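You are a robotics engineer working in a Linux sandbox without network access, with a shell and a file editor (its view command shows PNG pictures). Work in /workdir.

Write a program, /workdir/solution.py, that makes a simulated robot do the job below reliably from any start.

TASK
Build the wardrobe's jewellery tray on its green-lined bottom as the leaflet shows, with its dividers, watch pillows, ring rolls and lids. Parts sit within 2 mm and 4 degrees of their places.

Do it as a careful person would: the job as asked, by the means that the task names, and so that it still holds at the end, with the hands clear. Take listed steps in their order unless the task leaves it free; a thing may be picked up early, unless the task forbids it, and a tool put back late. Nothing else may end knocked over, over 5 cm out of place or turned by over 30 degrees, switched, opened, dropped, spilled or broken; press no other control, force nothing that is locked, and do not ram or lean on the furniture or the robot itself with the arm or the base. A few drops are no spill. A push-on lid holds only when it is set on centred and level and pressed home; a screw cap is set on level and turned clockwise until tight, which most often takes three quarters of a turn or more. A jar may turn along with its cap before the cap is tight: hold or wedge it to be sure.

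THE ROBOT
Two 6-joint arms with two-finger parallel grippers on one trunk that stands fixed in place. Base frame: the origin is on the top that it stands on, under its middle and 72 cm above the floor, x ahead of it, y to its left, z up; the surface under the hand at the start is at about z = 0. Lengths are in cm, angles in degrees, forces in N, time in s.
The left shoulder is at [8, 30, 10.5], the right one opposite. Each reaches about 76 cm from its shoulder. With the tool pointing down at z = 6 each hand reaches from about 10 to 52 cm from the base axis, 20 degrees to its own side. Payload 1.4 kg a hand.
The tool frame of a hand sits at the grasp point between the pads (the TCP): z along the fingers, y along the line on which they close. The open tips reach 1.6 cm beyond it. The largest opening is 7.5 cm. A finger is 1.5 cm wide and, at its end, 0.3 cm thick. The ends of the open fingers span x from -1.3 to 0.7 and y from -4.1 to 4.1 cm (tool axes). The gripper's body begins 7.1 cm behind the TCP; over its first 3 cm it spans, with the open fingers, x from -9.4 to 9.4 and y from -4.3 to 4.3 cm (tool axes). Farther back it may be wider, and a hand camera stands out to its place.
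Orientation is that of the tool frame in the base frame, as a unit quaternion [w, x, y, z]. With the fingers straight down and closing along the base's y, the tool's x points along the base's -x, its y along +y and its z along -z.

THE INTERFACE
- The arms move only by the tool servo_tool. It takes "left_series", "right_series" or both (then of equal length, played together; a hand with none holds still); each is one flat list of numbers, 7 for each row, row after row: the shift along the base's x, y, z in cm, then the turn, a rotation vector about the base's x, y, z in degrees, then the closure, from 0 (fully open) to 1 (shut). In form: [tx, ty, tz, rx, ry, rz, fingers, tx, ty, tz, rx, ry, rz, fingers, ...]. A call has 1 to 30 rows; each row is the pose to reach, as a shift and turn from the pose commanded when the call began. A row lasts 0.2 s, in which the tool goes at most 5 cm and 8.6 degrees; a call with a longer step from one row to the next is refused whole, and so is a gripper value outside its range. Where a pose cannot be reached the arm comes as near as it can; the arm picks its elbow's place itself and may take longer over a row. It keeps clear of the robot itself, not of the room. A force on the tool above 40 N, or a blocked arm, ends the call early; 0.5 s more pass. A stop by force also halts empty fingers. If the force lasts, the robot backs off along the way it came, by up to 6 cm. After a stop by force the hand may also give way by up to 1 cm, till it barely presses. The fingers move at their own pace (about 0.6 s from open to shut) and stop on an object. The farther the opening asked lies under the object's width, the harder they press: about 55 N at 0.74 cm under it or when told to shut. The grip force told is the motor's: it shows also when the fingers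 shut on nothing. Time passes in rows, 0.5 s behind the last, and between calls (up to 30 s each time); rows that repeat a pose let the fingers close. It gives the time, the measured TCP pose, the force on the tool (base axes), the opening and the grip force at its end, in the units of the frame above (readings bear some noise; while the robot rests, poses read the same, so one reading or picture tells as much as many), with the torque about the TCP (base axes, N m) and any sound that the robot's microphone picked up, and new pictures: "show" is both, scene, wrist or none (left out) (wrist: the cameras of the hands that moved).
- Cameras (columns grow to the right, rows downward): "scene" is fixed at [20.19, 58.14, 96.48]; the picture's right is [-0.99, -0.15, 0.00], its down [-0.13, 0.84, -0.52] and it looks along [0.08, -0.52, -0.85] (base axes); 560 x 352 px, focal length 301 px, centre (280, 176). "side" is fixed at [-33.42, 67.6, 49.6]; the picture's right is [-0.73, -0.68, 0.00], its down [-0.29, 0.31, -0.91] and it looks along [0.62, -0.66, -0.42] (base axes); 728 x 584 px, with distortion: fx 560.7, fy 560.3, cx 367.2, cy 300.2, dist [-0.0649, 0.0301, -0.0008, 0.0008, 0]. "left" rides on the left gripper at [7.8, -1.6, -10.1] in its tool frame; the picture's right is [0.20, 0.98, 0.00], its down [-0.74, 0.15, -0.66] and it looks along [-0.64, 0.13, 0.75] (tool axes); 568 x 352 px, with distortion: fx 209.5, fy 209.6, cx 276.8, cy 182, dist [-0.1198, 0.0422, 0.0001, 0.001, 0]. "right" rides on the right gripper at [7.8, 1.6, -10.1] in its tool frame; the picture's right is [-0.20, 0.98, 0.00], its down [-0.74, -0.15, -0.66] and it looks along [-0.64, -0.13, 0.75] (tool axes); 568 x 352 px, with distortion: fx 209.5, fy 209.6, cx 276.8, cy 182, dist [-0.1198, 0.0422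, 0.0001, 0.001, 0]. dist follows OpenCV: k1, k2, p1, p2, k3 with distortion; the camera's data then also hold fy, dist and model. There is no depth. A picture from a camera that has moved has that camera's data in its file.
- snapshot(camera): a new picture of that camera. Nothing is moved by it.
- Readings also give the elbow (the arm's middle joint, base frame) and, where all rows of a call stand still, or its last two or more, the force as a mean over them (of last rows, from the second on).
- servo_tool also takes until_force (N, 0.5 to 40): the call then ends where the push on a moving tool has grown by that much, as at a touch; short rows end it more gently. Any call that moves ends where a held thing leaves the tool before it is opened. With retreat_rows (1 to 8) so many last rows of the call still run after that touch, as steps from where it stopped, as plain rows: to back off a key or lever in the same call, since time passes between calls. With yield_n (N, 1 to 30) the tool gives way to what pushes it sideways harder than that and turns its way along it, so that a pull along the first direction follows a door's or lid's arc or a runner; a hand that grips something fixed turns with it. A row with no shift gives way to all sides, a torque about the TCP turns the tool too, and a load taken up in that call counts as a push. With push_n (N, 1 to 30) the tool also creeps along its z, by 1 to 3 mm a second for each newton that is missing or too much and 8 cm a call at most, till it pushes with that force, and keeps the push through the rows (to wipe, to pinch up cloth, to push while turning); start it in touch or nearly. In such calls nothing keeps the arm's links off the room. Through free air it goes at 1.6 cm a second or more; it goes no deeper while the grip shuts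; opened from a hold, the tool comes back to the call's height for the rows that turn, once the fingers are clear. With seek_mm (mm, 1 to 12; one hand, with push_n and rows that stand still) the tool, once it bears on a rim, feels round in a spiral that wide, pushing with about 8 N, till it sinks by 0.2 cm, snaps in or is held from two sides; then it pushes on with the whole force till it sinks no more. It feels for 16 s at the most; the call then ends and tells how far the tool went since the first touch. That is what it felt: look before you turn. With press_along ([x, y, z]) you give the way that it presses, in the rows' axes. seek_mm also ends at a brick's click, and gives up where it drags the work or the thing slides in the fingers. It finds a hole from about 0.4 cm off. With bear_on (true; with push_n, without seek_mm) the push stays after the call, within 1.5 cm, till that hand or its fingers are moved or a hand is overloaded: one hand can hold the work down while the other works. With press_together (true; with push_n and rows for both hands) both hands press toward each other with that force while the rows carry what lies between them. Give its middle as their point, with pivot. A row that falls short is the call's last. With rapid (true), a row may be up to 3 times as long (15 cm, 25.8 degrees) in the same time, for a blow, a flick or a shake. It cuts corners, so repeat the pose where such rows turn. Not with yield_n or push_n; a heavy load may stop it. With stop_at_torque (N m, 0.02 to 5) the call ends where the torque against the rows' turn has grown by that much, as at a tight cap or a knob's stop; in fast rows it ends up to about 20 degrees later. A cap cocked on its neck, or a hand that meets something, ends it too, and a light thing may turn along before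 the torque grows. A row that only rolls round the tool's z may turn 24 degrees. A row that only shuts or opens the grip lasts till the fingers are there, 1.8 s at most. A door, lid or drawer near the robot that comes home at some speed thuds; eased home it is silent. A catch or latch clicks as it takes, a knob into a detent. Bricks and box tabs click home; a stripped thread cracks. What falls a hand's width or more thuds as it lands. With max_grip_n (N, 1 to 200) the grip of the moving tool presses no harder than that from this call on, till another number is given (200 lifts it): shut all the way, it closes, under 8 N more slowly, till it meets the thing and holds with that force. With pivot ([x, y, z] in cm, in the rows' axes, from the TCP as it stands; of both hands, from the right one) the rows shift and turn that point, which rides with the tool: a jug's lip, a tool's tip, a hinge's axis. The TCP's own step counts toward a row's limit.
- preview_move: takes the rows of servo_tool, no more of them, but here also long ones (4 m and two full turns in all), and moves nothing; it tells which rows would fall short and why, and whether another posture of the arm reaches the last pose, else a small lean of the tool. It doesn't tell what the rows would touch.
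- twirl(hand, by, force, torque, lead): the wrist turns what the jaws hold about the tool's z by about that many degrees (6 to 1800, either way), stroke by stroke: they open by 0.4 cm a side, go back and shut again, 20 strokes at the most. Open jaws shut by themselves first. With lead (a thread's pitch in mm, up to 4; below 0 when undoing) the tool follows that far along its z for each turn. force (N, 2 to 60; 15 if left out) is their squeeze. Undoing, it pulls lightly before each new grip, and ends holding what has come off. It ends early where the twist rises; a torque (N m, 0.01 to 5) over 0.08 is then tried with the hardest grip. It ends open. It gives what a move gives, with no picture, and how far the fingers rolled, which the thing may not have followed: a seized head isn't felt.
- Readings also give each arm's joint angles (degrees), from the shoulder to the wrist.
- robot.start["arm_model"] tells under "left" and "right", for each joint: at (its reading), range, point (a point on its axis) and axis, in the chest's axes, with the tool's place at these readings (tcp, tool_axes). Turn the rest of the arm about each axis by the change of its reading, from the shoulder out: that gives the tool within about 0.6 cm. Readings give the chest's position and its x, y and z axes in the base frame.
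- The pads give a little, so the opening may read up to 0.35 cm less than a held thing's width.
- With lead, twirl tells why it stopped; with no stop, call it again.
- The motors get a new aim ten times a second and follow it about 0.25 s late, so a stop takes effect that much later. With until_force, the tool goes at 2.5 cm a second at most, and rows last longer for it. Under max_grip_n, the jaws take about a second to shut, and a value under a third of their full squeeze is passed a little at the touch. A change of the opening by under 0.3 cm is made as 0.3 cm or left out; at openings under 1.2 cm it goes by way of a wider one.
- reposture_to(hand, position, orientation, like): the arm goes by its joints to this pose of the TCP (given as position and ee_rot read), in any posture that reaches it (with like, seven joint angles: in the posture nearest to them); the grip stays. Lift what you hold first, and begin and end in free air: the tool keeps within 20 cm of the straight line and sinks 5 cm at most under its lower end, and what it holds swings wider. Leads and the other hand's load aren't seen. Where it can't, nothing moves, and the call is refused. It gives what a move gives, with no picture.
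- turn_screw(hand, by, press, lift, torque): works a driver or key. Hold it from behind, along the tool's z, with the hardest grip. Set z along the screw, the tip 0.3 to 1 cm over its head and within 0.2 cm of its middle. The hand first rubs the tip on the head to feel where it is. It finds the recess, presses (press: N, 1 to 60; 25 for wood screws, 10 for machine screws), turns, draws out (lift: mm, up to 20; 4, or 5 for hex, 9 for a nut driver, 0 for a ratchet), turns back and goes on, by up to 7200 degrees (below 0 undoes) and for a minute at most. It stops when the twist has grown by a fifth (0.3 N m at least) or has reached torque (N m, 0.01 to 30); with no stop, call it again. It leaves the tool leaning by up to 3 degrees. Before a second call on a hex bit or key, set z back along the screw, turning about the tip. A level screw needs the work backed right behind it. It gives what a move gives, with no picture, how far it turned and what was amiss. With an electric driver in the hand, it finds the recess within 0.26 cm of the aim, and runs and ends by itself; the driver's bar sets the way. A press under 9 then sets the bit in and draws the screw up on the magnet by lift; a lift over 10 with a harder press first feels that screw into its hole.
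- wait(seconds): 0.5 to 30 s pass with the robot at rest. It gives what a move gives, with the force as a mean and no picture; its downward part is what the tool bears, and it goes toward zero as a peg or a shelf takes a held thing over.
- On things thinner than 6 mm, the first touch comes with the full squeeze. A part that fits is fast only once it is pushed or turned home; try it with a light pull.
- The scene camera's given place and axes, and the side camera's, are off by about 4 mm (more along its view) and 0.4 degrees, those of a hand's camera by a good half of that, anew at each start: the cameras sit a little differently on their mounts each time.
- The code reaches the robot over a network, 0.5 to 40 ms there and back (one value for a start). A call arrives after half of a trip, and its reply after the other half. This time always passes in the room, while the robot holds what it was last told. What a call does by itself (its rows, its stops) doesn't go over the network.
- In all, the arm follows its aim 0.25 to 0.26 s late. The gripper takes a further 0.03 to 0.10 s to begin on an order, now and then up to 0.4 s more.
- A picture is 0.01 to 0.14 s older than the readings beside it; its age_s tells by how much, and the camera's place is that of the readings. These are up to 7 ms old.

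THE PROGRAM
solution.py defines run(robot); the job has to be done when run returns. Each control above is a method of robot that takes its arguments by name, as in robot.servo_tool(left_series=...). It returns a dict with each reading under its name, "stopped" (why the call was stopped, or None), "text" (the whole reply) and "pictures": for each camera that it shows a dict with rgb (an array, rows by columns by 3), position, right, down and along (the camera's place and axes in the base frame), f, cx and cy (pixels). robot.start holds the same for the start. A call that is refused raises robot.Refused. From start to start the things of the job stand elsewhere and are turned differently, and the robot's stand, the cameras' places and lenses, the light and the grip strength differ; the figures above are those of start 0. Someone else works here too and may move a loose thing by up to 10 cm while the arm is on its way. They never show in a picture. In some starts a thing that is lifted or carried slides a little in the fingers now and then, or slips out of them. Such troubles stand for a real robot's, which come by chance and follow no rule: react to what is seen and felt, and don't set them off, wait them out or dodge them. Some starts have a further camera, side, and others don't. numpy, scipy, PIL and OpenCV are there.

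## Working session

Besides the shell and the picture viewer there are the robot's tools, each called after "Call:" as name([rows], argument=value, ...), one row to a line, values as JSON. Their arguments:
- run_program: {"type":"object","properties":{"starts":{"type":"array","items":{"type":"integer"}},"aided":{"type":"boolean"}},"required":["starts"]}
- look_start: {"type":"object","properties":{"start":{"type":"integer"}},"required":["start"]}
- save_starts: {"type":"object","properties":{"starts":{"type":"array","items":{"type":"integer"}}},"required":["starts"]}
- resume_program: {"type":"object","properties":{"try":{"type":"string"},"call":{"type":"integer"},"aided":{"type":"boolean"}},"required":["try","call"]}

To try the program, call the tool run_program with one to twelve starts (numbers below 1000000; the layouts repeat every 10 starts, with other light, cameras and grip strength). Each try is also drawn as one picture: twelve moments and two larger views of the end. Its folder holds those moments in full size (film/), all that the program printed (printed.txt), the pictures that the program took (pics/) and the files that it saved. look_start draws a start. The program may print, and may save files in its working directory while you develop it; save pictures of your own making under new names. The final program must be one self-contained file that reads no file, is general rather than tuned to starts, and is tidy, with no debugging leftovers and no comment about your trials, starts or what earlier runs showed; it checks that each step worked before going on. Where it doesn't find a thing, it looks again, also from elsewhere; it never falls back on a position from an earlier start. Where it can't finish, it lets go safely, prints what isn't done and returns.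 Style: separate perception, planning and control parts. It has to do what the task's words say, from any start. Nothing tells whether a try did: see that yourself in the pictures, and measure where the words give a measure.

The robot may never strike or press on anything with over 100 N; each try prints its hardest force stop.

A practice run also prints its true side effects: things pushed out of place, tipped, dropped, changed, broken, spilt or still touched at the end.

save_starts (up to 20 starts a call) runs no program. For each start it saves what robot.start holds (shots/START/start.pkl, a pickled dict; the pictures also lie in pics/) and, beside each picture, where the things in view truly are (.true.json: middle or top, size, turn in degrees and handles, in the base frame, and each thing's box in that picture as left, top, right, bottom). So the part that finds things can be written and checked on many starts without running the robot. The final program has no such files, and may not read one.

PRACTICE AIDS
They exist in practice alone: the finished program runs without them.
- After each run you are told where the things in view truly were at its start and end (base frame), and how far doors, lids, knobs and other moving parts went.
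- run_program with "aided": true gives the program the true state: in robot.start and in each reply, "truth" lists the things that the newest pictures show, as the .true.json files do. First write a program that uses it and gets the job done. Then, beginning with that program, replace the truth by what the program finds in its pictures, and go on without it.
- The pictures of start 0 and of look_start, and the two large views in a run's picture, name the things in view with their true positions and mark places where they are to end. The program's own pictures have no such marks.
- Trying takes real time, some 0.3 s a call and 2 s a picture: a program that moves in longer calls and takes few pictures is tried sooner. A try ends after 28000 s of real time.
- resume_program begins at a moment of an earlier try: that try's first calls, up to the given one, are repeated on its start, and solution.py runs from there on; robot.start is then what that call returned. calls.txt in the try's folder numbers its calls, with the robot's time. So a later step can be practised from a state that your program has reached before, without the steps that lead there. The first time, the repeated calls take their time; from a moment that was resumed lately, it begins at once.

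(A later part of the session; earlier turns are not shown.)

```bash
cd /workdir; cat src/35_tracker.py
```

```text
# ======================================================================================
# Perception: tracking the things, the hands and the cameras in one Kalman filter
# ======================================================================================

class Frame:
    """A pose that is estimated relative to its parent's."""

    def __init__(self, tracker, value, spread, parent=None):
        self.value, self.parent = value, parent
        self.slot = tracker.enrol(self, spread)

    def moved(self, value, step):
        return nudge(value, step)

    @property
    def pose(self):
        return self.parent.pose @ self.value if self.parent else self.value

    def jacobian(self, size):
        """The frame's twist about the base origin for a change of each state."""
        J = self.parent.jacobian(size) if self.parent else np.zeros((6, size))
        axes = self.parent.pose[:3, :3] if self.parent else np.eye(3)
        J[:, self.slot] += screws(axes, self.pose[:3, 3])
        return J


class Body(Frame):
    """A thing in the room."""

    def __init__(self, tracker, kind):
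        super().__init__(tracker, np.eye(4), np.zeros(6))
        self.kind, self.shape = kind, SHAPES[kind]
        self.known, self.place = False, None
        self.evidence = np.zeros(4)     # for each way round that a board may be

    @property
    def middle(self):
        return apply(self.pose, self.shape.middle)

    @property
    def is_held(self):
        return isinstance(self.parent, Hand)


class Hand(Frame):
    """Where a tool truly is: the motors' readings, corrected by errors that are estimated."""
    BASE, OFFSET, SAG, PLAY = slice(0, 6), slice(6, 12), slice(12, 15), slice(15, 21)
    PLAY_SPREAD = np.array([.13, .07, .07, .08, .1, .12])

    def __init__(self, tracker, start, side):
        spread = np.r_[1, 1, .4, .8, .8, .8, [2] * 6, [.6] * 3, self.PLAY_SPREAD]
        super().__init__(tracker, np.zeros(len(spread)), spread)
        self.side, self.chain = side, Chain(start, side)
        self.joints = self.chain.inverse(read_pose(start, side))
        self.opening = start[side + '_gripper_width']

    def moved(self, value, step):
        return value + step

    def levers(self, q):
        """How far the hand's weight is out from each pitch joint, in arm lengths."""
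        links = self.chain.links(q * (0, 1, 1, 1, 1, 1))
        weight = links[5][..., X, 3] + 3 * links[5][..., X, Z]
        return np.stack([weight - link[..., X, 3] for link in links[1:4]], -1) / 30

    def bend(self, q):
        """How far the joints lie from their readings, but for their play."""
        return self.value[self.OFFSET] + (self.value[self.SAG] * self.levers(q)) @ np.eye(6)[1:4]

    def stand(self):
        """How the whole arm is displaced."""
        return nudge(pose(self.chain.base), self.value[self.BASE]) @ pose(-self.chain.base)

    def true_joints(self):
        return self.joints + self.bend(self.joints) + self.value[self.PLAY]

    @property
    def pose(self):
        return self.stand() @ self.chain.forward(self.true_joints())

    def readings_for(self, poses):
        """The joint readings at which the tool truly has these poses."""
        q = self.chain.inverse(inv(self.stand()) @ poses)
        return q - self.bend(q - self.value[self.OFFSET])

    def pose_at(self, q):
        """The true tool pose at joint readings."""
        return self.stand() @ self.chain.forward(q + self.bend(q))

    def balls_at(self, q):
        return apply(self.stand(), self.chain.balls(q + self.bend(q)))

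    def jacobian(self, size):
        links = self.stand() @ np.array(self.chain.links(self.true_joints())[:6])
        axes = links[range(6), :3, (Z, Y, Y, Y, X, Z)] * np.array([-1, 1, 1, 1, -1, -1])[:, None]
        joints = np.c_[np.radians(np.cross(links[:, :3, 3], axes)), axes].T
        J = np.zeros((6, size))
        J[:, self.slot] = np.c_[screws(np.eye(3), links[0, :3, 3]), joints,
                                joints[:, 1:4] * self.levers(self.joints), joints]
        return J


class Support(namedtuple('Support', 'expected share expected_along share_along')):
    """How many edge points of a body a view should show and the share that it does; and the
    same for those points that tell where it is along its length."""

    @property
    def poor(self):
        return self.share < .35 or self.expected_along > 8 and self.share_along < .2

    @property
    def good(self):
        return self.share > .7 and (self.expected_along < 8 or self.share_along > .45)


def support_of(edges, index, axis):
    worth = edges.worth * (edges.owner == index)
    along = worth * ((edges.slopes @ axis) ** 2 > .3 * (edges.slopes ** 2).sum(1))
    return Support(*[v for w in (worth, along) for v in (w.sum(), w @ edges.met / (w.sum() + 1e-9))])


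def pooled(supports):
    counts, shares = np.array(supports).reshape(-1, 2, 2).T
    return Support(*np.c_[counts.sum(1), (counts * shares).sum(1) / (counts.sum(1) + 1e-9)].ravel())


def best_shift(scores, start, basis, rng):
    """The mix of the basis' columns, each with a unit prior, that moves edge points from
    their start offsets onto the best scores. Narrows down a cloud of random mixes."""
    rows, middle = np.arange(len(scores))[:, None], scores.shape[1] // 2
    cloud = 1.4 * rng.normal(size=(basis.shape[1], 1500))
    sizes = norm(basis, axis=0) / np.sqrt(len(scores)) + 1e-6
    for blur in np.geomspace(max(1, .3 * norm(sizes)), .8, 4):
        width = int(6 * blur)
        bell = np.exp(-.5 * (np.arange(-width, width + 1) / (2 * blur)) ** 2)
        smooth = ndimage.grey_dilation(np.log(scores + 1e-3), structure=np.log(bell)[None])
        where = np.rint(middle + 2 * (start[:, None] + basis @ cloud)).astype(int)
        merit = np.exp(smooth)[rows, np.clip(where, 0, 2 * middle)].sum(0) \
            / np.sqrt(len(scores)) - .15 * (cloud ** 2).sum(0)
        elite = cloud[:, np.argsort(-merit)[:30]]
        spread = np.minimum(.6, .7 * blur / sizes)[:, None]
        cloud = np.c_[elite, np.tile(elite, 20) + spread * rng.normal(size=(len(elite), 600))]
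    return elite[:, 0]


class Tracker:
    """Fits the models of all things to the edges in each new picture."""

    def __init__(self, start):
        self.covariance, self.frames = np.zeros((0, 0)), []
        self.stock = [Body(self, kind) for kind in SHAPES for _ in range(1 + (kind in PLACES))]
        self.hands = {side: Hand(self, start, side) for side in SIDES}
        self.cameras, self.lenses, self.whites = {}, {}, {}
        for name, picture in start['pictures'].items():
            if name in SIDES:
                mount = inv(read_pose(start, name)) @ camera_pose(picture)
                self.cameras[name] = Frame(self, mount, [.2] * 3 + [.25] * 3, self.hands[name])
                lens = self.lenses[name] = View(picture, [])
                lens.pose = np.eye(4)
                lens.hide(alone(gripper_shape(name, FULL_OPENING), inv(mount)))
            else:
                self.cameras[name] = Frame(self, camera_pose(picture), [.5] * 3 + [.35] * 3)

    @property
    def size(self):
        return len(self.covariance)

    @property
    def bodies(self):
        """The things whose places are known."""
        return [body for body in self.stock if body.known and getattr(body.parent, 'known', True)]

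    @property
    def resting(self):
        return [body for body in self.bodies if not body.is_held]

    def all(self, kind):
        return [body for body in self.bodies if body.kind == kind]

    @property
    def tray(self):
        return next(body for body in self.stock if body.kind == BOTTOM)

    def whole(self, kind):
        """The shape of a kind of thing; the tray's with the parts that are in it."""
        parts = [body for body in self.stock if body.parent is self.tray and kind == BOTTOM]
        more = [Solid(apply(part.value, solid.cloud), solid.material)
                for part in parts for solid in part.shape.solids]
        return Shape(SHAPES[kind].solids + more) if more else SHAPES[kind]

    def held_by(self, side):
        return next((body for body in self.bodies if body.parent is self.hands[side]), None)

    def lost(self, *kinds):
        return [body for body in self.stock if body.kind in kinds and not body.known]

    def enrol(self, frame, spread):
        slot = slice(self.size, self.size + len(spread))
        self.frames.append(frame)
        self.covariance = np.pad(self.covariance, (0, len(spread)))
        self.loosen(slot, spread)
        return slot

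    def loosen(self, slot, spread):
        """Adds doubt to some states."""
        self.covariance[slot, slot] += np.diag(np.square(spread, dtype=float))

    def forget(self, slot, spread):
        """Drops all that was known of some states."""
        self.covariance[slot, :] = self.covariance[:, slot] = 0
        self.loosen(slot, spread)

    def put(self, body, value, spread, parent=None):
        """Starts anew from a guess at a body's pose."""
        body.value, body.parent, body.known, body.evidence = value, parent, True, np.zeros(4)
        self.forget(body.slot, spread)

    def lose(self, body):
        """Takes a body as gone from where it was."""
        body.value, body.parent, body.place, body.known = body.pose, None, None, False

    def attach(self, body, parent, spread):
        """Lets a body move with another frame from now on, or with none."""
        old, T = body.jacobian(self.size), body.pose
        body.parent, body.value = parent, inv(parent.pose) @ T if parent else T
        carried = body.jacobian(self.size)
        own = carried[:, body.slot].copy()
        carried[:, body.slot] = 0
        change = np.eye(self.size)
        change[body.slot] = np.linalg.solve(own, old - carried)
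        self.covariance = change @ self.covariance @ change.T
        self.loosen(body.slot, spread)

    def seat_of(self, body):
        """The seat in which a resting body lies, or None."""
        if self.tray.known and body.kind in PLACES:
            return seat_of(body.kind, inv(self.tray.pose) @ body.pose)
        return None

    def note_places(self):
        """Takes the parts that lie in a seat as belonging to the tray, and no others."""
        for body in self.resting:
            if self.tray.known and body.kind in PLACES:
                body.place = self.seat_of(body)
                self.attach(body, None if body.place is None else self.tray, np.zeros(6))

    def unsettle(self, body, amount, slide=1):
        """Adds the doubt that a thing has moved: where it rests, or along the pads that hold it,
        in which it may swing and slide."""
        if body.is_held:
            swing = np.r_[np.radians(np.cross((0, 1, 0), body.value[:3, 3])), 0, 1, 0]
            ways = np.c_[np.eye(6)[:, (X, Z)] * (2 * slide, slide), 6 * swing]
            self.covariance[body.slot, body.slot] += amount ** 2 * ways @ ways.T
            self.loosen(body.slot, amount * np.array([0, .2, 0, 8, 0, 4]) * (body.kind in CUSHIONS))
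        else:
            level = (1, 1, 1, 5, 5, 5) if body.parent else (1, 1, .05, .7, .7, 6)
            self.loosen(body.slot, amount * np.array(level))

    def follow(self, reply, loaded=False):
        """Takes in the readings after a move."""
        self.assume({side: (hand.chain.inverse(read_pose(reply, side)), reply[side + '_gripper_width'])
                     for side, hand in self.hands.items()}, loaded)

    def stance(self):
        return {side: (hand.joints, hand.opening) for side, hand in self.hands.items()}

    def assume(self, stance, loaded=False):
        """Sets the joints and openings of both hands; each move adds doubt."""
        for side, hand in self.hands.items():
            travel = np.abs(stance[side][0] - hand.joints).max()
            hand.joints, hand.opening = stance[side]
            if travel > .1:
                offset, play = (slice(hand.slot.start + part.start, hand.slot.start + part.stop)
                                for part in (hand.OFFSET, hand.PLAY))
                self.loosen(offset, np.full(6, .012 * np.sqrt(travel)))
                self.forget(play, hand.PLAY_SPREAD * (2.5 if loaded else 1))
                hand.value[hand.PLAY] = 0

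    def relative_rows(self, body, other, points, directions):
        """How points of a body move along directions against another frame, for each state."""
        J = body.jacobian(self.size) - (other.jacobian(self.size) if other else 0)
        return np.c_[directions, np.radians(np.cross(points, directions))] @ J

    def constrain(self, body, other, points, axis, level, spread):
        """Takes in that points of a body lie at a level on an axis of another frame."""
        frame = other.pose if other else np.eye(4)
        points = apply(body.pose, points)
        J = self.relative_rows(body, other, points, np.tile(frame[:3, axis], (len(points), 1)))
        error = apply(inv(frame), points)[:, axis] - level
        gain = self.covariance @ J.T @ inv(J @ self.covariance @ J.T + spread ** 2 * np.eye(len(J)))
        self.set_state(self.state(), -gain @ error)
        self.covariance -= gain @ J @ self.covariance

    def state(self):
        return [frame.value for frame in self.frames]

    def set_state(self, state, step):
        for frame, value in zip(self.frames, state):
            frame.value = frame.moved(value, step[frame.slot])

    def scene(self, camera, bodies):
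        """Some bodies, then the robot as it stands."""
        things, balls = [(body.shape, body.pose) for body in bodies], []
        for side, hand in self.hands.items():
            things.append((gripper_shape(side, hand.opening), hand.pose))
            arm = np.c_[hand.balls_at(hand.joints), BALL_RADII]
            balls.append(arm[LINK_BALLS[:, 0] < 3] if side == camera else arm)
        return Scene(things, np.vstack(balls + [MAST_BALLS]))

    def view(self, camera, picture):
        view = View(picture, self.whites.setdefault(camera, []))
        view.camera, view.pose, view.stance = camera, self.cameras[camera].pose, self.stance()
        self.mask(view)
        return view

    def mask(self, view):
        """Marks what the robot and its loads hide in a view."""
        view.robot = self.scene(view.camera, [body for body in self.bodies if body.is_held])
        view.hide(view.robot)

    def linearise(self, view):
        """The edges to expect in a view, and how each state would move them, in pixels."""
        camera = self.cameras[view.camera]
        view.pose = camera.pose
        edges = expected_edges(view, self.scene(view.camera, self.bodies), len(self.bodies))
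        if edges is None:
            return None, None
        edges.slopes, J = view.slopes(edges), np.zeros((len(edges.uv), self.size))
        for index, body in enumerate(self.bodies):
            if (own := edges.owner == index).any():
                J[own] = self.relative_rows(body, camera, edges.point[own], edges.slopes[own])
        return edges, J

    def search(self, view):
        """A first step for a view: the camera and then each doubtful body is tried in many
        poses, and takes the one that meets the most edges."""
        step, rng = np.zeros(self.size), np.random.default_rng(0)
        edges, J = self.linearise(view)
        if edges is None:
            return step
        doubt = np.sqrt(np.maximum(((J @ self.covariance) * J).sum(1), 0))
        reach = int(np.clip(3 * np.percentile(doubt, 98), 3, 40))
        scores = edge_scores(view, edges, reach)[0].astype(np.float32)
        camera = self.cameras[view.camera]
        frames = [camera.parent] * bool(camera.parent) + [camera]
        groups = [(np.r_[tuple(f.slot for f in frames)], edges.worth > .5)]
        groups += [(np.r_[body.slot], (edges.worth > .5) & (edges.owner == index))
                   for index, body in enumerate(self.bodies)]
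        for states, rows in groups:
            values, vectors = np.linalg.eigh(self.covariance[np.ix_(states, states)])
            root = vectors * np.sqrt(np.maximum(values, 0))
            if rows.sum() < 6:
                continue
            u, sizes, v = np.linalg.svd(J[rows][:, states] @ root, full_matrices=False)
            if norm(sizes) / np.sqrt(rows.sum()) > 1:
                best = best_shift(scores[rows], J[rows] @ step, (u * sizes)[:, :6], rng)
                step[states] += root @ v[:6].T @ best
        return step

    def observe(self, view):
        """Fits everything to a view. Tells for each body how many edge points should show
        and what share of them does."""
        for body in self.bodies:
            self.loosen(body.slot, [.004] * 3 + [.02] * 3)
        state, prior, step = self.state(), self.covariance, self.search(view)
        support = {body: Support(0, 0, 0, 0) for body in self.bodies}
        for reach in (4, 2.5, 2):
            self.set_state(state, step)
            edges, J = self.linearise(view)
            if edges is None:
                self.set_state(state, 0 * step)
                return support
            scores, exact = edge_scores(view, edges, reach)
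            best = np.arange(len(J)), (scores * np.exp(-.8 * (exact / reach) ** 2)).argmax(1)
            trust, target = scores[best], exact[best] + J @ step
            believed = np.array([reach > 2 or s.share > .35 for s in support.values()])[edges.owner]
            weight = trust * edges.worth * believed / (1 if view.camera in SIDES else 6)
            for tolerance in np.geomspace(.7 * reach, .7, 4):
                weighted = J.T * (weight / (1 + ((J @ step - target) / tolerance) ** 2) ** 2)
                gain = np.linalg.solve(np.eye(self.size) + prior @ (weighted @ J), prior)
                step = gain @ (weighted @ target)
            edges.met = np.minimum(1, 2 * trust) * np.exp(-.5 * (J @ step - target) ** 2)
            support = {body: support_of(edges, index, body.pose[:3, X])
                       for index, body in enumerate(self.bodies)}
        self.set_state(state, step)
        self.covariance = (gain + gain.T) / 2
        for body, seen in support.items():
            if body.parent is None and body.kind != BOTTOM and seen.expected > 5:
                self.loosen(body.slot, max(0, .75 - seen.share) * np.array([.6, .6, 0, 0, 0, 3]))
        view.pose, view.edges = self.cameras[view.camera].pose, edges
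        return support

    def is_pierced(self, body):
        """Whether a held body would have slid so far that the fingertips are inside it."""
        tips = apply(inv(body.value), finger_points(body.parent.opening + 1) - (0, 0, .2))
        return any(solid.distance(tips).min() < 0 for solid in body.shape.solids)

    def refit(self, view, body, amounts):
        """Fits everything to a view, granting that one body has moved by ever greater amounts
        for as long as it fits badly. Keeps the least amount that fits about as well as any."""
        state, prior, fits = self.state(), self.covariance, []
        for amount in amounts:
            self.set_state(state, np.zeros(self.size))
            self.covariance = prior.copy()
            self.unsettle(body, amount)
            support = self.observe(view)
            wrong = support[body].poor or body.is_held and self.is_pierced(body)
            merit = support[body].share - .08 * len(fits) - .3 * wrong
            fits.append((merit, self.state(), self.covariance, support))
            if support[body].good and not wrong:
                break
        _, state, self.covariance, support = max(fits, key=lambda fit: fit[0])
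        self.set_state(state, np.zeros(self.size))
        view.pose = self.cameras[view.camera].pose
        return support

    def review(self, views):
        """Fits everything to earlier views, those that show the most first. Tells for each body
        how all of them together support it."""
        now, kept = self.stance(), self.covariance.copy()

        def worth(view):
            self.assume(view.stance)
            edges = self.linearise(view)[0]
            return view.camera not in SIDES, 0 if edges is None else edges.worth.sum()

        order, supports = sorted(views, key=worth, reverse=True), []
        self.covariance = kept
        for view in order:
            self.assume(view.stance)
            supports.append(self.observe(view))
            self.mask(view)
        self.assume(now)
        return {body: pooled([support[body] for support in supports]) for body in self.bodies}
```

```bash
cd /workdir; cat src/40_finder.py
```

```text
# ======================================================================================
# Perception: finding things anywhere on the table
# ======================================================================================

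CELL = .5
CELLS = np.dstack(np.mgrid[-20:90:CELL, -95:95:CELL])

# How dark the leaflet's print is, from 0 to 9, in rows from its top.
LEAFLET_PRINT = '''
    43333233223210000000  31112211112100110001  35875136531544215542  32464134521345112441
    22222212322121200000  24665256642565300000  22343223422334100000  11137653111127666300
    11278977111127887400  22223452212126666311'''.split()


def cell_values(chart, points):
    index = np.rint((points[..., :2] - CELLS[0, 0]) / CELL).astype(int)
    return chart[tuple(np.moveaxis(np.clip(index, 0, np.array(chart.shape) - 1), -1, 0))]


def blend(views, images, z=0, normal=(0, 0, 1)):
    """Sums an image of each view over the cells at a height; close views along a normal count
    most."""
    points, total = np.dstack([CELLS, np.full(CELLS.shape[:2], z)]), 0
    for view, image in zip(views, images):
        rays = view.pose[:3, 3] - points
        weight = view.shows(points) * view.focal[0] * (rays @ normal) / (rays ** 2).sum(2)
        total = total + np.maximum(weight, 0)[..., None] * sample(image, view.project(points)[0])
    return total


def find_table(views):
    """The cells within the table's outline, and those where its cool, bare top shows."""
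    images = [np.dstack([view.materials[..., TABLE] * (view.warmth < .06),
                         1 - view.materials[..., UNKNOWN]]) for view in views]
    cool, seen = cv2.split(blend(views, images))
    bare = ndimage.binary_opening(cool > .6 * seen + .1, iterations=3)
    bare = ndimage.binary_propagation(bare & (np.abs(CELLS - (25, 0)) < (30, 45)).all(2), mask=bare)
    spans = []
    for counts in (bare.sum(1), (bare & (CELLS[..., X] < 50)).sum(0)):
        wide = counts > .4 * counts.max()
        spans.append((wide.cumsum() > 2) & (wide[::-1].cumsum()[::-1] > 2))
    return np.outer(*spans), bare & np.outer(*spans)


def find_leaflet(views, table):
    """The pose, facing the robot, in which the leaflet's print best matches the views, or None."""
    ink = np.array([list(row) for row in LEAFLET_PRINT], float)
    ink = (ink - ink.mean()) / ink.std() / ink.size
    width, depth, height = SHAPES[LEAFLET].size
    images = [np.dstack([np.minimum(view.light, 1), np.ones_like(view.light)]) for view in views]
    cells, yaws = CELLS[::2, ::2][table[::2, ::2]], np.arange(-135, -44, 3)
    sums = np.zeros((3, len(yaws), len(cells)))
    for row, z in zip(ink, height * (1 - (np.arange(len(ink)) + .5) / len(ink))):
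        light, seen = cv2.split(cv2.GaussianBlur(blend(views, images, z, (-.77, 0, .64)), (0, 0), 1.5))
        chart = (light + .15) / (seen + .2)
        spots = grid(width * ((np.arange(len(row)) + .5) / len(row) - .5), [.837 * z - depth / 2], [0])
        for index, yaw in enumerate(yaws):
            values = cell_values(chart, cells[:, None] + apply(turn(Z, yaw), spots)[:, :2])
            sums[:, index] += values @ row, values.sum(1) / ink.size, (values ** 2).sum(1) / ink.size
    score = -sums[0] / np.sqrt(sums[2] - sums[1] ** 2 + .003)
    index, cell = np.unravel_index(score.argmax(), score.shape)
    return flat(*cells[cell], 0, yaws[index]) if score.max() > .5 else None


@cache
def probes(shape, count):
    """Rows of point, normal times area, and material, spread evenly over a thing's faces."""
    faces, rows = shape.size.prod() / shape.size, []
    for axis, sign in itertools.product(range(3), (-1, 1)):
        number = int(count / 2 * (.85 * faces[axis] / faces.sum() + .05))
        shares = np.full((number, 3), .5)
        shares[:, np.arange(3) != axis] = \
            np.c_[np.arange(number) / number + .5 / number, np.arange(number) * .618034 + .3] % 1
        normal = sign * np.eye(3)[axis]
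        eye = shape.middle + 3e3 * normal
        rays = shape.low + shares * shape.size - eye
        depth, thing, material, _ = cast(eye, rays, alone(shape, np.eye(4)))
        rows.append(np.c_[eye + depth[:, None] * rays,
                          np.tile(faces[axis] / number * normal, (number, 1)), material][thing == 0])
    return np.random.default_rng(0).permutation(np.vstack(rows))


class Witness:
    """What one view shows that the known things do not account for; the view's pose may be off
    by some slack, in pixels."""
    STRIDE = 2

    def __init__(self, view, table, bodies, slack):
        self.view, self.eye, uv = view, view.pose[:3, 3], view.pixels(self.STRIDE)
        self.width, self.rays = uv.shape[1], view.rays(uv).astype(np.float32)
        odds = sample(view.materials, uv)
        seen = odds @ LOOKS
        seen[..., CREAM] += (1 - odds.sum(2)) * (sample(view.warmth[..., None], uv)[..., 0] > .12)
        nearby = ndimage.maximum_filter(seen, (1 + slack, 1 + slack, 1))
        self.seen, self.nearby = (np.float16(a).reshape(len(self.rays), -1) for a in (seen, nearby))
        self.depth = self.eye[Z] / np.maximum(-self.rays[:, Z], .01)
        on_table = cell_values(table, self.eye + self.depth[:, None] * self.rays)
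        self.expected = np.where(on_table, TABLE, UNKNOWN)
        self.depth[~view.clear[tuple(uv.reshape(-1, 2).astype(int).T[::-1])]] = 0
        self.include(bodies)

    def include(self, bodies):
        """Takes further things as known. Then reckons for each pixel what speaks for each material
        being there, what speaks against it, and whether the pixel can tell."""
        for body in bodies:
            depth, _, material, _ = cast(self.eye, self.rays, alone(body.shape, body.pose))
            front = (material >= 0) & (depth < self.depth)
            self.depth[front], self.expected[front] = depth[front], material[front]
        explained = np.take_along_axis(self.seen, self.expected[:, None], 1)
        pro = (.7 * self.seen + .3 * self.nearby) * (1 - .7 * explained)
        contra = (1 - self.nearby) * (.3 + 2.7 * explained)
        tells = (self.expected[:, None] != np.arange(UNKNOWN + 1)) \
            & (self.expected[:, None] != UNKNOWN)
        self.gains = np.stack([pro * tells, contra * tells, tells], -1).astype(np.float16)

    def gain(self, points, materials):
        """The gains at points, less where the view is coarse and none where they are hidden."""
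        uv, depth = self.view.project(points)
        u, v = np.moveaxis((np.clip(uv, 0, self.view.size - 2) / self.STRIDE + .25).astype(int), -1, 0)
        pixel = v * self.width + u
        shows = self.view.inside(uv, 2) & (depth > 2) & (depth < self.depth[pixel] + .5)
        sharpness = np.minimum(1, self.view.focal[0] / np.maximum(depth, 2) / 6)
        return self.gains[pixel, materials] * (shows * sharpness)[..., None]


SEATED, AT_REST, TUMBLED = range(3)     # how a thing may lie


class Search:
    """Seeks the pose in which one more thing of a kind explains the most of some views."""

    def __init__(self, kind, shape, how, witnesses, rng):
        self.kind, self.shape, self.how, self.witnesses, self.rng = kind, shape, how, witnesses, rng
        self.probes = probes(shape, 600 if how == SEATED else 200).astype(np.float32)
        if how == SEATED:       # in a holder or the tray, parts hide all but each other's tops
            self.probes = self.probes[(self.probes[:, Z] > shape.high[Z] - 1) | (self.probes[:, 5] > 0)]

    def gains(self, poses, which=slice(None)):
        """For each pose the areas in all views that speak for it, against it, and that can tell."""
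        rows, total = self.probes[which], np.zeros((len(poses), 3))
        points = apply_each(poses.astype(np.float32), rows[:, :3])
        middles = apply_each(poses, self.shape.middle[None])[:, 0]
        for witness in self.witnesses:
            uv, depth = witness.view.project(middles)
            near = np.flatnonzero(witness.view.inside(uv, -60) & (depth > 2))
            rays = witness.eye - middles[near]
            rays = (rays[:, None] @ poses[near, :3, :3])[:, 0] / norm(rays, axis=1)[:, None]
            area = np.maximum(rays @ rows[:, 3:6].T, 0) * np.where(rows[:, 6] == BRASS, 6, 1)
            total[near] += (area[:, None] @ witness.gain(points[near], rows[:, 6].astype(int)))[:, 0]
        return total

    def scatter(self, rest, table, count=3000):
        """Poses like a given one, slid and turned to where the thing's colour is unexplained."""
        core = self.shape.solids[{BOTTOM: 1, LID: -1}.get(self.kind, 0)]
        cells = CELLS[::2, ::2][table[::2, ::2]]
        points = np.c_[cells, np.full(len(cells), apply(rest, core.cloud)[:, Z].mean())]
        pro, contra, _ = sum(witness.gain(points, core.material) for witness in self.witnesses).T
        anchors = cells[pro > .5 * contra + .2]
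        if not len(anchors):
            return []
        poses = np.tile(rest, (count, 1, 1))
        poses[:, X, 3] += core.high[X] * self.rng.uniform(-.6, .6, count)
        poses = turn(Z, self.rng.uniform(0, 360, count)) @ poses
        poses[:, :2, 3] += self.rng.choice(anchors, count)
        return poses

    def climb(self, poses, spread):
        """Improves the best poses by ever smaller random steps, keeping ever fewer of them."""
        poses = poses[np.argsort(self.gains(poses, slice(40)) @ (-1, .15, 0))[:64]]
        for scale, kept in zip(np.geomspace(1, .08, 10), (48, 32, 16, 12, 8, 6, 4, 3, 2, 1)):
            steps = scale * np.array(spread) * self.rng.normal(size=(len(poses), 9 + 60 // kept, 6))
            steps[:, 0] = 0
            tried = (poses @ pose(self.shape.middle))[:, None].repeat(steps.shape[1], 1)
            turns = Rotation.from_rotvec(steps[..., 3:].reshape(-1, 3), degrees=True).as_matrix()
            tried[..., :3, :3] = turns.reshape(len(poses), -1, 3, 3) @ tried[..., :3, :3]
            tried[..., :3, 3] += steps[..., :3]
            tried = tried @ pose(-self.shape.middle)
            gain = self.gains(tried.reshape(-1, 4, 4), slice(90 if kept > 10 else None))
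            gain = gain.reshape(len(poses), -1, 3) @ (1, -min(1, .25 / scale), 0)
            poses = tried[np.arange(len(poses)), gain.argmax(1)][np.argsort(-gain.max(1))[:kept]]
        return poses[0]

    def match(self, T):
        pro, contra, most = self.gains(T[None])[0]
        if self.kind == LID and self.gains(T[None], self.probes[:, 6] == BRASS)[0] @ (1, 0, -.25) < 0:
            pro = 0
        return Match(pro - contra, most, T)


# A pose, the area that it explains in all views, and the most that it could.
Match = namedtuple('Match', 'gain most pose')


def rests(kind):
    """The poses in which a thing may rest over the origin."""
    size = SHAPES[kind].size
    on_side = shift(z=size[Y] / 2) @ turn(X, 90) @ shift(z=-size[Z] / 2)
    if kind in BOARDS + CUSHIONS:
        return [np.eye(4), on_side]
    return [shift(z=.2 * (kind == BOTTOM))]


def ways_round(shape):
    """The four half turns, or none, that leave a thing's outline as it is."""
    about = pose(shape.middle)
    return [np.eye(4)] + [about @ turn(axis, 180) @ inv(about) for axis in (Z, X, Y)]


def like_before(body, T):
    """Of the poses that look like T, the one that is upright and heads as the body did."""
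    ways = ways_round(body.shape)[:4 if body.kind in BOARDS + CUSHIONS else 2]
    return max((T @ way for way in ways), key=lambda W: 9 * W[Z, Z] + W[:3, X] @ body.value[:3, X])


def mark_evidence(body, T, view, others):
    """How much a view speaks for a board's grooves, notches and holes being where they are in
    pose T: they should look different from the wood beside them."""
    points, normals = apply(T, MARKS[body.kind][:, :3]), MARKS[body.kind][:, 3:] @ T[:3, :3].T
    inward = -np.sign(MARKS[body.kind][:, :1]) * T[:3, X]
    rays = view.pose[:3, 3] - points
    lines = points[:, None] + np.array([-.2, 0, .2, 1.3, 1.7])[:, None] * inward[:, None]
    uv, depth = view.project(lines)
    scene = Scene([(b.shape, b.pose) for b in others] + view.robot.things, view.robot.balls)
    free = cast(view.pose[:3, 3], -rays, scene)[0] > .98
    facing = np.clip((rays * normals).sum(1) / norm(rays, axis=1) - .2, 0, .5)
    weight = free * view.inside(uv).all(1) * (depth.min(1) > 2) * facing \
        * np.clip(norm(uv[:, 3] - uv[:, 1], axis=1) / 1.3 - 2, 0, 8)
    colours = sample(view.rgb, uv) + 8
    beside = colours[:, 3:].mean(1, keepdims=True)
    contrast = (norm(colours[:, :3] - beside, axis=2) / norm(beside, axis=2)).max(1)
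    return weight @ (np.minimum(contrast, .45) - .2)


class Finder:
    """Keeps the tracker's list of things complete and true."""

    LANDMARKS = (BOTTOM, *CUSHIONS, *HOLDERS)

    def __init__(self, tracker):
        self.tracker, self.rng = tracker, np.random.default_rng(0)
        self.table = self.bare_table = None

    def within(self, reach):
        """The table's cells that are no farther than this from an arm's base."""
        return self.table & np.any([norm(CELLS - hand.chain.base[:2], axis=2) < reach
                                    for hand in self.tracker.hands.values()], 0)

    def reserve(self, shape, T):
        """No longer offers the table round a shape in a pose for setting things down."""
        cells = np.dstack([CELLS, np.full(CELLS.shape[:2], T[Z, 3])])
        self.bare_table = self.bare_table & (shape.distance(apply(inv(T), cells)) > 3)

    def witnesses(self, views, rough=False):
        return [Witness(view, self.within(72), self.tracker.resting,
                        14 if rough and view.camera in SIDES else 2) for view in views]

    def overlaps(self, shape, T, how):
        """Whether a shape in a pose would stand in the way of a known thing."""
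        core = apply(T, shape.middle + .7 * (shape.skin - shape.middle))
        sole = core * (1, 1, 0) + (0, 0, max(0, apply(T, shape.skin)[:, Z].min()) + .3)
        points = np.vstack([core, sole]) if how == AT_REST else core
        return core[:, Z].min() < -.4 or any(
            how != SEATED and body.shape.distance(apply(inv(body.pose), points)).min() < -.25
            or body.kind in PLACES and shape.distance(apply(inv(T), body.middle)) < .3
            for body in self.tracker.bodies)

    def starts(self, search):
        """Groups of poses from which to seek a thing, and how far to stray from them."""
        kind, length = search.kind, search.shape.size[X]
        if search.how == SEATED:
            poses = [holder.pose @ shift(0, y, SLOT_FLOOR) for y in SLOTS
                     for holder in self.tracker.all(HELD_IN.get(kind))]
            poses += [tray.pose @ place for tray in self.tracker.all(BOTTOM) for place in PLACES[kind]]
            free = [T for T in poses if not self.overlaps(search.shape, T, SEATED)]
            return [np.array(free)], (.3, .3, 0, 0, 0, 1)
        slide, swing = 1 + length / 20, 3 + 100 / length
        if search.how == AT_REST:
            return [search.scatter(rest, self.within(62)) for rest in rests(kind)], \
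                (slide, slide, 0, 0, 0, swing)
        tumbled = rests(kind) + [shift(z=2) @ turn(X, 160)] * (kind == LID)
        return [search.scatter(shift(z=z) @ rest, self.within(62)) for rest in tumbled
                for z in (1, 3, 5)], (slide, slide, 1, 2 * swing, 2 * swing, swing)

    def locate(self, search):
        """The best match from each group of starts."""
        groups, spread = self.starts(search) if self.tracker.lost(search.kind) else ([], None)
        return [search.match(search.climb(poses, spread)) for poses in groups if len(poses)]

    def merit(self, search, match):
        """How much a match is to be preferred to others; nothing if it does not convince."""
        size = search.shape.size
        least = 2 if search.how == SEATED else .25 * size.prod() / size.min()
        if match.gain < max(least, .4 * match.most) or self.overlaps(search.shape, match.pose, search.how):
            return 0
        return match.gain ** 2 / match.most * (1.1 if is_upright(match.pose) else 1) \
            * (.7 if search.how == TUMBLED else 1)

    def find(self, views, kinds, hows, rough=False):
        """Looks for the lost things of some kinds. Takes the best match of all first, and seeks
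        anew wherever that has explained what another match was drawn to."""
        witnesses = self.witnesses(views, rough) if self.tracker.lost(*kinds) else []
        searches = [Search(kind, self.tracker.whole(kind), how, witnesses, self.rng)
                    for kind in kinds for how in hows]
        found = {search: self.locate(search) for search in searches}
        while options := [(merit, search, match) for search in searches for match in found[search]
                          if (merit := self.merit(search, match))]:
            _, best, match = max(options, key=lambda option: option[0])
            body, doubt = self.tracker.lost(best.kind)[0], 1 if rough else .4
            uneven = .2 if best.kind == BOTTOM else {SEATED: .03, AT_REST: .1, TUMBLED: .6}[best.how]
            swing = 6 if best.kind in HOLDERS else doubt * (3 + 50 / body.shape.size[X])
            self.tracker.put(body, like_before(body, match.pose),
                             (doubt, doubt, uneven, 5 * uneven, 5 * uneven, swing))
            for witness in witnesses:
                witness.include([b for b in self.tracker.resting if body in (b, b.parent)])
            for search in searches:
                if search.kind == best.kind or search.how == SEATED and best.kind in BOARDS or any(
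                        search.match(old.pose).gain < old.gain - .1 * old.most for old in found[search]):
                    found[search] = self.locate(search)

    def turn_right(self, body, views):
        """Turns a board's model to the way round that its marks have shown so far; it takes more
        to believe it upside down. Tells whether that is another way than before."""
        ways, others = ways_round(body.shape), [b for b in self.tracker.resting if b is not body]
        body.evidence += [sum(mark_evidence(body, body.pose @ way, view, others) for view in views)
                          for way in ways]
        flip = 4 if is_upright(body.pose) else .1
        best = (body.evidence - (0, .1, flip, flip)).argmax()
        body.value, body.evidence = body.value @ ways[best], body.evidence[np.arange(4) ^ best]
        return best > 0

    def glance(self, views):
        """Finds the table and the leaflet on it."""
        self.table, self.bare_table = find_table(views)
        if (T := find_leaflet(views, self.table)) is not None:
            self.tracker.put(next(b for b in self.tracker.stock if b.kind == LEAFLET), T, np.zeros(6))

    def first_look(self, views):
        """Finds some landmarks roughly, only to set the cameras right by them."""
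        self.glance(views)
        self.find(views, self.LANDMARKS, [AT_REST], rough=True)
        self.tracker.review(views)
        for body in self.tracker.bodies:
            self.tracker.lose(body)
        self.glance(views)

    def sift(self, views, least):
        """Fits everything to the views, and loses the things of whose edges less than a share
        shows. Tells whether there were any. A cushion's edges do not show in its cell."""
        tracker, support = self.tracker, self.tracker.review(views)
        for body in tracker.resting:
            seen = pooled([support[b] for b in support if body in (b, b.parent)])
            share = .3 if body.kind in HOLDERS else least
            missing = max(seen.expected * (share - seen.share),
                          seen.expected_along * (share - .15 - seen.share_along))
            if missing > 4 and (body.kind not in CUSHIONS or tracker.seat_of(body) is None):
                tracker.lose(body)
        return len(tracker.bodies) < len(support)

    def take_stock(self, views, hows):
        """Looks for all things that are lost, and again for those that then fit badly. At first,
        boards are sooner believed to stand in a slot or a seat."""
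        unsure = self.tracker.lost(*BOARDS)
        for least, seated in ((.6, BOARDS), (.5, ()), (.4, ())):
            if self.tracker.lost(*self.LANDMARKS):
                self.find(views, (BOTTOM, *HOLDERS), [AT_REST])
                self.find(views, CUSHIONS, [SEATED, *hows])
                self.tracker.review(views)
            self.find(views, seated, [SEATED])
            self.find(views, (*BOARDS, LID), [SEATED, *hows])
            if not self.sift(views, least):
                break
        for body in unsure:
            if body.known:
                self.turn_right(body, views)
```

```bash
cd /workdir; cat src/55_route.py
```

```text
# ======================================================================================
# Planning: how a part gets to its place
# ======================================================================================

# A way to hold a part: the tool's pose in the part's frame, the part's width there, the
# opening on the way in, how far back the tips clear the part, its use and how unwelcome it is.
Grasp = namedtuple('Grasp', 'pose width opening depth use cost')
FIT, STAND, PASS = 'fit', 'stand', 'pass'       # the most that can be done with a part so held

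# What to do next with a held part: FIT it in a seat, STAND it at a pose on the table, or PASS
# it at a pose in the air to the other hand, which takes it with a grasp.
Step = namedtuple('Step', 'action pose grasp', defaults=[None])

# Where a board is held to be fitted, and how unwelcome that is. The hand's camera should see the
# end that goes in first.
MAKESHIFT = 9       # a cost that is only accepted when there is no other way
FITTING_OFFSETS = {LONG_WALL: ((6.4, 0), (8.5, .8), (4.5, 2 * MAKESHIFT), (2.5, 2 * MAKESHIFT + 1)),
                   SHORT_WALL: ((1.6, 0), (4, .8)), LONG_DIVIDER: ((6.2, 0), (8.5, .8)),
                   SHORT_DIVIDER: ((1.3, 0), (0, .8), (5.6, 1.6))}
RELEASE = {ROLL: 2.2, PILLOW: 1.9}      # how far above its place a cushion is let go
EASY_REACH = 28     # the distance from its base at which an arm has most ways to take a part


def face_grasps(kind, face, width, bite, use, offsets, yaws=(0, 180), leans=(0,)):
    """Grasps whose tips reach so far past a face, which is a pose with its z outward. The
    offsets along the face come with their costs."""
    grasps, hand = [], LINK_BALLS[LINK_BALLS[:, 0] == 6]
    opening = min(width + (2 if kind in CUSHIONS else 2.4), FULL_OPENING)
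    tilts = (0, -10, 10, -20, 20, -30, 30, -40) + (40, -50) * (use != FIT)
    for yaw, (offset, cost), lean, tilt in itertools.product(yaws, offsets, leans, tilts):
        T = face @ turn(Z, yaw) @ shift(offset, 0, -bite) @ turn(X, lean) \
            @ shift(z=FINGERTIP * (bite > 1)) @ turn(Y, tilt) @ shift(z=FINGERTIP * (bite <= 1)) \
            @ turn(X, 180)
        if (SHAPES[kind].distance(apply(T, hand[:, 1:4])) > hand[:, 4] + .4).all():
            grasps.append(Grasp(T, width, opening, bite + .9, use,
                                cost + abs(tilt) / 12 + abs(lean) / 3 + .3 * (yaw % 90 > 0)))
    return grasps


@cache
def top_grasps(kind, use):
    """Grasps from above, to fit a part or to stand it elsewhere."""
    length, width, height = SHAPES[kind].size
    top, leans = shift(z=height), (0,) if use == FIT else (0, -8, 8, -16, 16, -25, 25)
    if kind == LID:
        return face_grasps(kind, top, 1.2, 1.4, use, [(0, 0)], range(0, 360, 30), leans)
    if kind in CUSHIONS:
        offsets = [(0, 0)] + [(-2, 3), (2, 3)] * (use != FIT)
        return face_grasps(kind, top, width, 1.7 if kind == ROLL else 1.95, use, offsets, leans=leans)
    offsets = FITTING_OFFSETS[kind] if use == FIT else \
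        [(x, abs(x) / 6) for x in (0, 1.5, -1.5, 6.2, -6.2, 10.5, -10.5) if abs(x) < length / 2 - 2]
    return face_grasps(kind, top, width, 2.05, use, offsets, leans=leans)


@cache
def tumbled_grasps(kind):
    """Grasps on a part that lies on its side or on its top."""
    length, width, height = SHAPES[kind].size
    offsets = [(x, abs(abs(x) - 4.5) / 6) for x in (0, 2, -2, 4.5, -4.5, 8, -8) if abs(x) < length / 2 - 1]
    grasps = face_grasps(kind, turn(X, 180), width, .95 if kind == LID else 2, PASS, offsets)
    for angle in (90, -90) * (kind != LID):
        side = shift(z=height / 2) @ turn(X, angle) @ shift(z=width / 2)
        grasps += face_grasps(kind, side, height, min(width - .12, 1.9), PASS, offsets)
    return grasps


def squared(grasp):
    """A grasp as it is once the pads have turned a thin part square to themselves."""
    if grasp.width > 2:
        return grasp
    closing = grasp.pose[:3, Y]
    axis = np.eye(3)[np.abs(closing).argmax()] * np.sign(closing[np.abs(closing).argmax()])
    return grasp._replace(pose=nudge(grasp.pose, np.r_[0, 0, 0, np.degrees(np.cross(closing, axis))]))


def in_slot(body):
    return body.kind in BOARDS and body.pose[Z, Z] > .95 and body.pose[Z, 3] > .5


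def visits(T, grasp):
    """The tool's poses in taking a part from poses T: on it, drawn back, and lifting it."""
    tool = T @ grasp.pose
    return np.stack([tool, tool @ shift(z=-grasp.depth), shift(z=2.2) @ tool], -3)


class Route:
    """Plans how parts of one kind get to some places in the tray."""

    def __init__(self, planner, bare_table, kind, places, least=LIMIT_MARGIN + .5):
        self.planner, self.tracker, self.bare_table = planner, planner.tracker, bare_table
        self.kind, self.shape, self.least = kind, SHAPES[kind], least
        self.seats = seats(kind, places)

    def fittings(self, side, grasps):
        """Yields (grasp, seat) for the grasps with which an arm can fill a place, each costed for
        that too, the best first."""
        heights, done = (RELEASE.get(self.kind, 0), ENTRY[self.kind], ENTRY[self.kind] + 1.3), set()
        parts = np.array([[self.tracker.tray.pose @ shift(z=h) @ seat for h in heights]
                          for seat in self.seats])
        dips = turn(Y, (0, 0, -5 * (self.kind in BOARDS)))
        tools = np.concatenate([parts @ grasp.pose @ dips for grasp in grasps])
        costs = np.repeat([grasp.cost for grasp in grasps], len(parts))
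        for cost, i, q in self.planner.ranked(side, tools, costs, self.least):
            grasp, seat = divmod(i, len(parts))
            if grasp not in done and (self.planner.gaps(side, q, grasps[grasp].width + .8)
                                      > (.8, -.4 if self.kind in CUSHIONS else .1, 0, 1)).all():
                done.add(grasp)
                yield grasps[grasp]._replace(cost=cost), self.seats[seat]

    def is_open(self):
        """Whether an arm reaches one of the places."""
        return any(next(self.fittings(side, top_grasps(self.kind, FIT)), None) for side in SIDES)

    @cached_property
    def fitting(self):
        """For each arm the grasps that are worth using to fit a part."""
        found = {side: [grasp for grasp, _ in self.fittings(side, top_grasps(self.kind, FIT))]
                 for side in SIDES}
        best = min((grasp.cost for side in SIDES for grasp in found[side]), default=0)
        return {side: [g for g in found[side] if g.cost < best + MAKESHIFT] for side in SIDES}

    def picks(self, side, body, T, grasps, room=.3, elbow_room=1):
        """Yields the grasps, with their costs, by which an arm can take a part from pose T."""
        grasps = [grasp for grasp in grasps if (T @ grasp.pose)[Z, Z] < -.5]
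        tools = np.array([visits(T, grasp) for grasp in grasps])
        for cost, i, q in self.planner.ranked(side, tools, np.array([grasp.cost for grasp in grasps])):
            opening, *closing = np.linspace(grasps[i].opening, grasps[i].width, 4, endpoint=False)
            swept = np.vstack([finger_points(narrower) for narrower in closing])
            gaps = self.planner.gaps(side, q, opening, swept, (body,)).min(0)
            if (gaps > (.8, room, -.6, elbow_room)).all():
                yield grasps[i]._replace(cost=cost + 2 * max(0, 1 - gaps[3]))

    def any_grasps(self, _, body):
        grasps = top_grasps(self.kind, STAND) + tumbled_grasps(self.kind)
        return [g for g in grasps if not in_slot(body) or abs(g.pose[Z, Y]) < .1 or g.use == PASS]

    def options(self, bodies, grasps_of, whim, count, *rooms):
        """Some (side, part, grasp) to take a part by, the best first. A whim varies the order."""
        found = [(grasp.cost + whim * self.planner.rng.random(), side, body, grasp)
                 for body in bodies for side in SIDES for grasp in itertools.islice(
                     self.picks(side, body, body.pose, grasps_of(side, body), *rooms), count)]
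        return [option[1:] for option in sorted(found, key=lambda option: option[0])]

    def choices(self, bodies, whim):
        """Yields the (side, part, grasp) from which there is a way to a place."""
        for demands in ((5, .3, 1), (8, -.1, 1), (20, -.1, -3)):
            yield from self.options(bodies, lambda side, _: self.fitting[side], whim, *demands)
            for side, body, grasp in self.options(bodies, self.any_grasps, whim, *demands):
                if self.next_step(side, body, squared(grasp)):
                    yield side, body, grasp

    def makeshifts(self, bodies, whim):
        """Yields the (side, part, grasp) by which a part can at least be laid elsewhere."""
        for rooms in ((.3, 1), (-.1, -3)):
            yield from self.options(bodies, self.any_grasps, whim, 5, *rooms)

    def next_step(self, side, body, grasp, passes=2):
        """What brings a part that is held with a grasp nearer to its place, or None."""
        if grasp.use == FIT:
            for _, seat in self.fittings(side, [grasp]):
                return Step(FIT, seat)
        if grasp.use != PASS and (spot := self.spot(side, body, grasp)) is not None:
            return Step(STAND, spot)
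        taker = other_side(side)
        for grasps in (self.fitting[taker], top_grasps(self.kind, STAND)) if passes else ():
            for offer, taken in itertools.islice(self.hand_overs(side, body, grasp, grasps), 3):
                if self.next_step(taker, body, taken, passes - 1):
                    return Step(PASS, offer, taken)
        return None

    def free_spots(self, body, rest=np.eye(4)):
        """A resting pose slid and turned to where the table is bare and nothing else is near, and
        how unwelcome each spot is."""
        x, y, yaw = np.random.default_rng(0).uniform((4, -60, -180), (58, 60, 180), (6000, 3)).T
        spots = turn(Z, yaw) @ rest
        spots[:, :2, 3] += np.c_[x, y]
        outline = apply_each(spots, self.shape.skin[apply(rest, self.shape.skin)[:, Z] < .01])
        on_table = cell_values(self.bare_table, outline).all(1)
        room = self.planner.distance(outline[on_table] + (0, 0, .4), (body,)).min(1)
        spots, room = spots[on_table][room > 1.5], room[room > 1.5]
        return spots, 6 / np.minimum(room, 6) + np.maximum(0, 15 - spots[:, X, 3]) / 4

    def reached_spots(self, side, body, grasp, spots, costs):
        """Yields the spots where an arm can set a held part down, the best first."""
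        for _, i, q in self.planner.ranked(side, visits(spots, grasp), costs)[:40]:
            gaps = self.planner.gaps(side, q, grasp.opening, skip=(body,))
            if (gaps > (1.2, .8, -.6, 1.5)).all():
                yield spots[i]

    def spot(self, side, body, grasp):
        """Where an arm can stand a part so that it can be taken again to be fitted, or None."""
        spots, costs = self.free_spots(body)
        taking = np.full(len(spots), np.inf)
        for taker in SIDES:
            for other in self.fitting[taker][:24]:
                margin = self.planner.reach(taker, shift(z=3) @ spots @ other.pose)[1]
                cost = np.where(margin > 6, other.cost + 12 / margin.clip(1), np.inf)
                taking = np.minimum(taking, cost)
        usable = np.isfinite(taking)
        for spot in self.reached_spots(side, body, grasp, spots[usable], (costs + taking)[usable]):
            if any(next(self.picks(taker, body, spot, self.fitting[taker], .8), None)
                   for taker in SIDES):
                return spot
        return None

    def any_spot(self, side, body, grasp, former):
        """Where an arm can set a part down well within its reach, or None. A part that is not
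        held from above is laid as in its former pose."""
        ways = [rest @ way for rest in rests(self.kind) for way in ways_round(self.shape)]
        rest = max(ways, key=lambda T: T[Z, :3] @ former[Z, :3]) if grasp.use == PASS else ways[0]
        spots, costs = self.free_spots(body, rest)
        away = norm((spots[:, :3, 3] - self.tracker.hands[side].chain.base)[:, :2], axis=1)
        costs += np.abs(away - EASY_REACH) / 5 + self.planner.rng.random(len(spots))
        return next(self.reached_spots(side, body, grasp, spots, costs), None)

    def hand_overs(self, side, body, grasp, grasps):
        """Yields (pose, grasp) for where an arm can offer a part, and how the other can take it."""
        taker, planner = other_side(side), self.planner
        grasps = [g for g in grasps if abs(g.pose[Z, Y]) < .1 and (
            self.kind == LID or abs(g.pose[X, 3] - grasp.pose[X, 3]) > min(5.5, self.shape.size[X] / 4))]
        offers = np.array([flat(x, y, z, yaw) @ turn(X, roll) @ turn(Y, pitch)
                           for x, y, z, yaw, roll, pitch in np.random.default_rng(0).uniform(
                               (18, -14, 11, -180, -100, -20), (40, 14, 24, 180, 100, 20), (3000, 6))])

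        def both_ends(T):
            return np.stack([T, T @ shift(z=-5)], -3)

        given = planner.ranked(side, both_ends(offers @ grasp.pose), 0, 8)[:150] if grasps else []
        options = [(cost + more, i, q, k, q2) for cost, i, q in given for more, k, q2 in planner.ranked(
            taker, both_ends(offers[i] @ np.array([g.pose for g in grasps])),
            np.array([g.cost for g in grasps]), 8)[:8]]
        done = set()
        for _, i, q, k, q2 in sorted(options, key=lambda option: option[0])[:400]:
            giver = np.vstack([np.c_[planner.balls(side, posture, grasp.opening)] for posture in q])
            arm = apply(inv(offers[i]), self.tracker.hands[taker].balls_at(q2[0]))
            if k not in done and (self.shape.distance(arm) - BALL_RADII).min() > .4 \
                    and planner.gaps(taker, q2, grasps[k].opening, None, (body,), giver).min() > 1.5 \
                    and planner.gaps(side, q, grasp.opening, apply(inv(grasp.pose), self.shape.skin),
                                     (body,)).min() > 3:
                done.add(k)
                yield offers[i], grasps[k]


RUN_UP = 1.2     # how far behind a part the fingers are set to shove it


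def shoves(body, way):
    """The ways to set the shut fingers behind a part, told as grasps."""
    skin, across = apply(body.pose, body.shape.skin), np.degrees(np.arctan2(way[Y], way[X])) + 90
    x, y, _ = body.middle - (((body.middle - skin) @ way).max() + RUN_UP) * way
    tips = inv(body.pose) @ flat(x, y, max(0, skin[:, Z].min()) + .25, across)
    return [grasp._replace(opening=0)
            for grasp in face_grasps(body.kind, tips, 0, 0, STAND, [(0, 0)], leans=(0, -15, 15))]


def plan_shove(route, table, bodies):
    """The (side, part, grasp, step) by which shut fingers can shove a part that leaves no room to
    take it, if possible to where there is room; or None."""
    planner, options = route.planner, []
    for body, length, angle in itertools.product(bodies, (3, 5.5, 8), range(0, 360, 90)):
        way = turn(Z, heading(body.pose) + angle)[:3, X]
        passed = np.array([pose(x * way) @ body.pose for x in np.linspace(0, length, 5)])
        swept = apply_each(passed, body.shape.skin)
        room = planner.distance(swept, (body,)).min(1)
        if room.min() > min(0, room[0]) - .3 and cell_values(table, swept).all():
            free = any(next(route.picks(side, body, passed[-1], route.any_grasps(side, body), .8), None)
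                       for side in SIDES)
            away = min(norm(passed[-1, :2, 3] - hand.chain.base[:2])
                       for hand in planner.tracker.hands.values())
            cost = length + abs(away - EASY_REACH) / 3 + 20 * (not free) + planner.rng.random()
            options.append((cost, body, way, length + RUN_UP))
    for _, body, way, length in sorted(options, key=lambda option: option[0]):
        for side in SIDES:
            for grasp in route.picks(side, body, body.pose, shoves(body, way)):
                if all(next(route.picks(side, body, pose(x * way) @ body.pose, [grasp], -.1), None)
                       for x in np.linspace(1, length, 7)):
                    return side, body, grasp, length * way
    return None


# How to pull the tray by a step: an arm takes a fitted wall with a grasp, once some loose parts
# are out of the way.
Pull = namedtuple('Pull', 'side wall grasp step in_way')


def plan_pull(planner, table, jobs, movable):
    """The shortest pull that brings the places of some (kind, place) well within reach and has
    only movable parts in its way, or None."""
    tracker, tray = planner.tracker, planner.tracker.tray
    home, parts = tray.value, [body for body in tracker.bodies if tray in (body, body.parent)]
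    for step in sorted(grid(np.arange(-16, 9, 1.5), np.arange(-15, 16, 1.5), (0,)), key=norm)[1:]:
        swept = apply(home, tray.shape.skin) + np.linspace(.2, 1, 5)[:, None, None] * step
        if planner.distance(swept, parts + movable).min() < .8 \
                or not cell_values(table, swept).all():
            continue
        tray.value = pose(step) @ home
        blocked = next((i for i, (kind, place) in enumerate(jobs)
                        if not Route(planner, None, kind, [place], 9).is_open()), None)
        tray.value = home
        if blocked is not None:
            jobs = [jobs[blocked]] + jobs[:blocked] + jobs[blocked + 1:]
            continue
        in_way = [b for b in movable if b.shape.distance(apply(inv(b.pose), swept)).min() < .8]
        options = []
        for wall, side in itertools.product(parts, SIDES):
            grasps = top_grasps(wall.kind, STAND) if wall.kind in (LONG_WALL, SHORT_WALL) else []
            grasps = [g._replace(cost=g.cost + norm(np.cross((wall.pose @ g.pose - home)[:3, 3], step)[Z])
                                 / norm(step)) for g in grasps if abs(g.pose[Z, Y]) < .1
                      and planner.reach(side, pose(1.2 * step) @ wall.pose @ g.pose)[1] > 5]
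            picks = Route(planner, None, wall.kind, []).picks(side, wall, wall.pose, grasps)
            options += [Pull(side, wall, grasp, step, in_way) for grasp in itertools.islice(picks, 1)]
        if options:
            return min(options, key=lambda pull: pull.grasp.cost)
    return None
```

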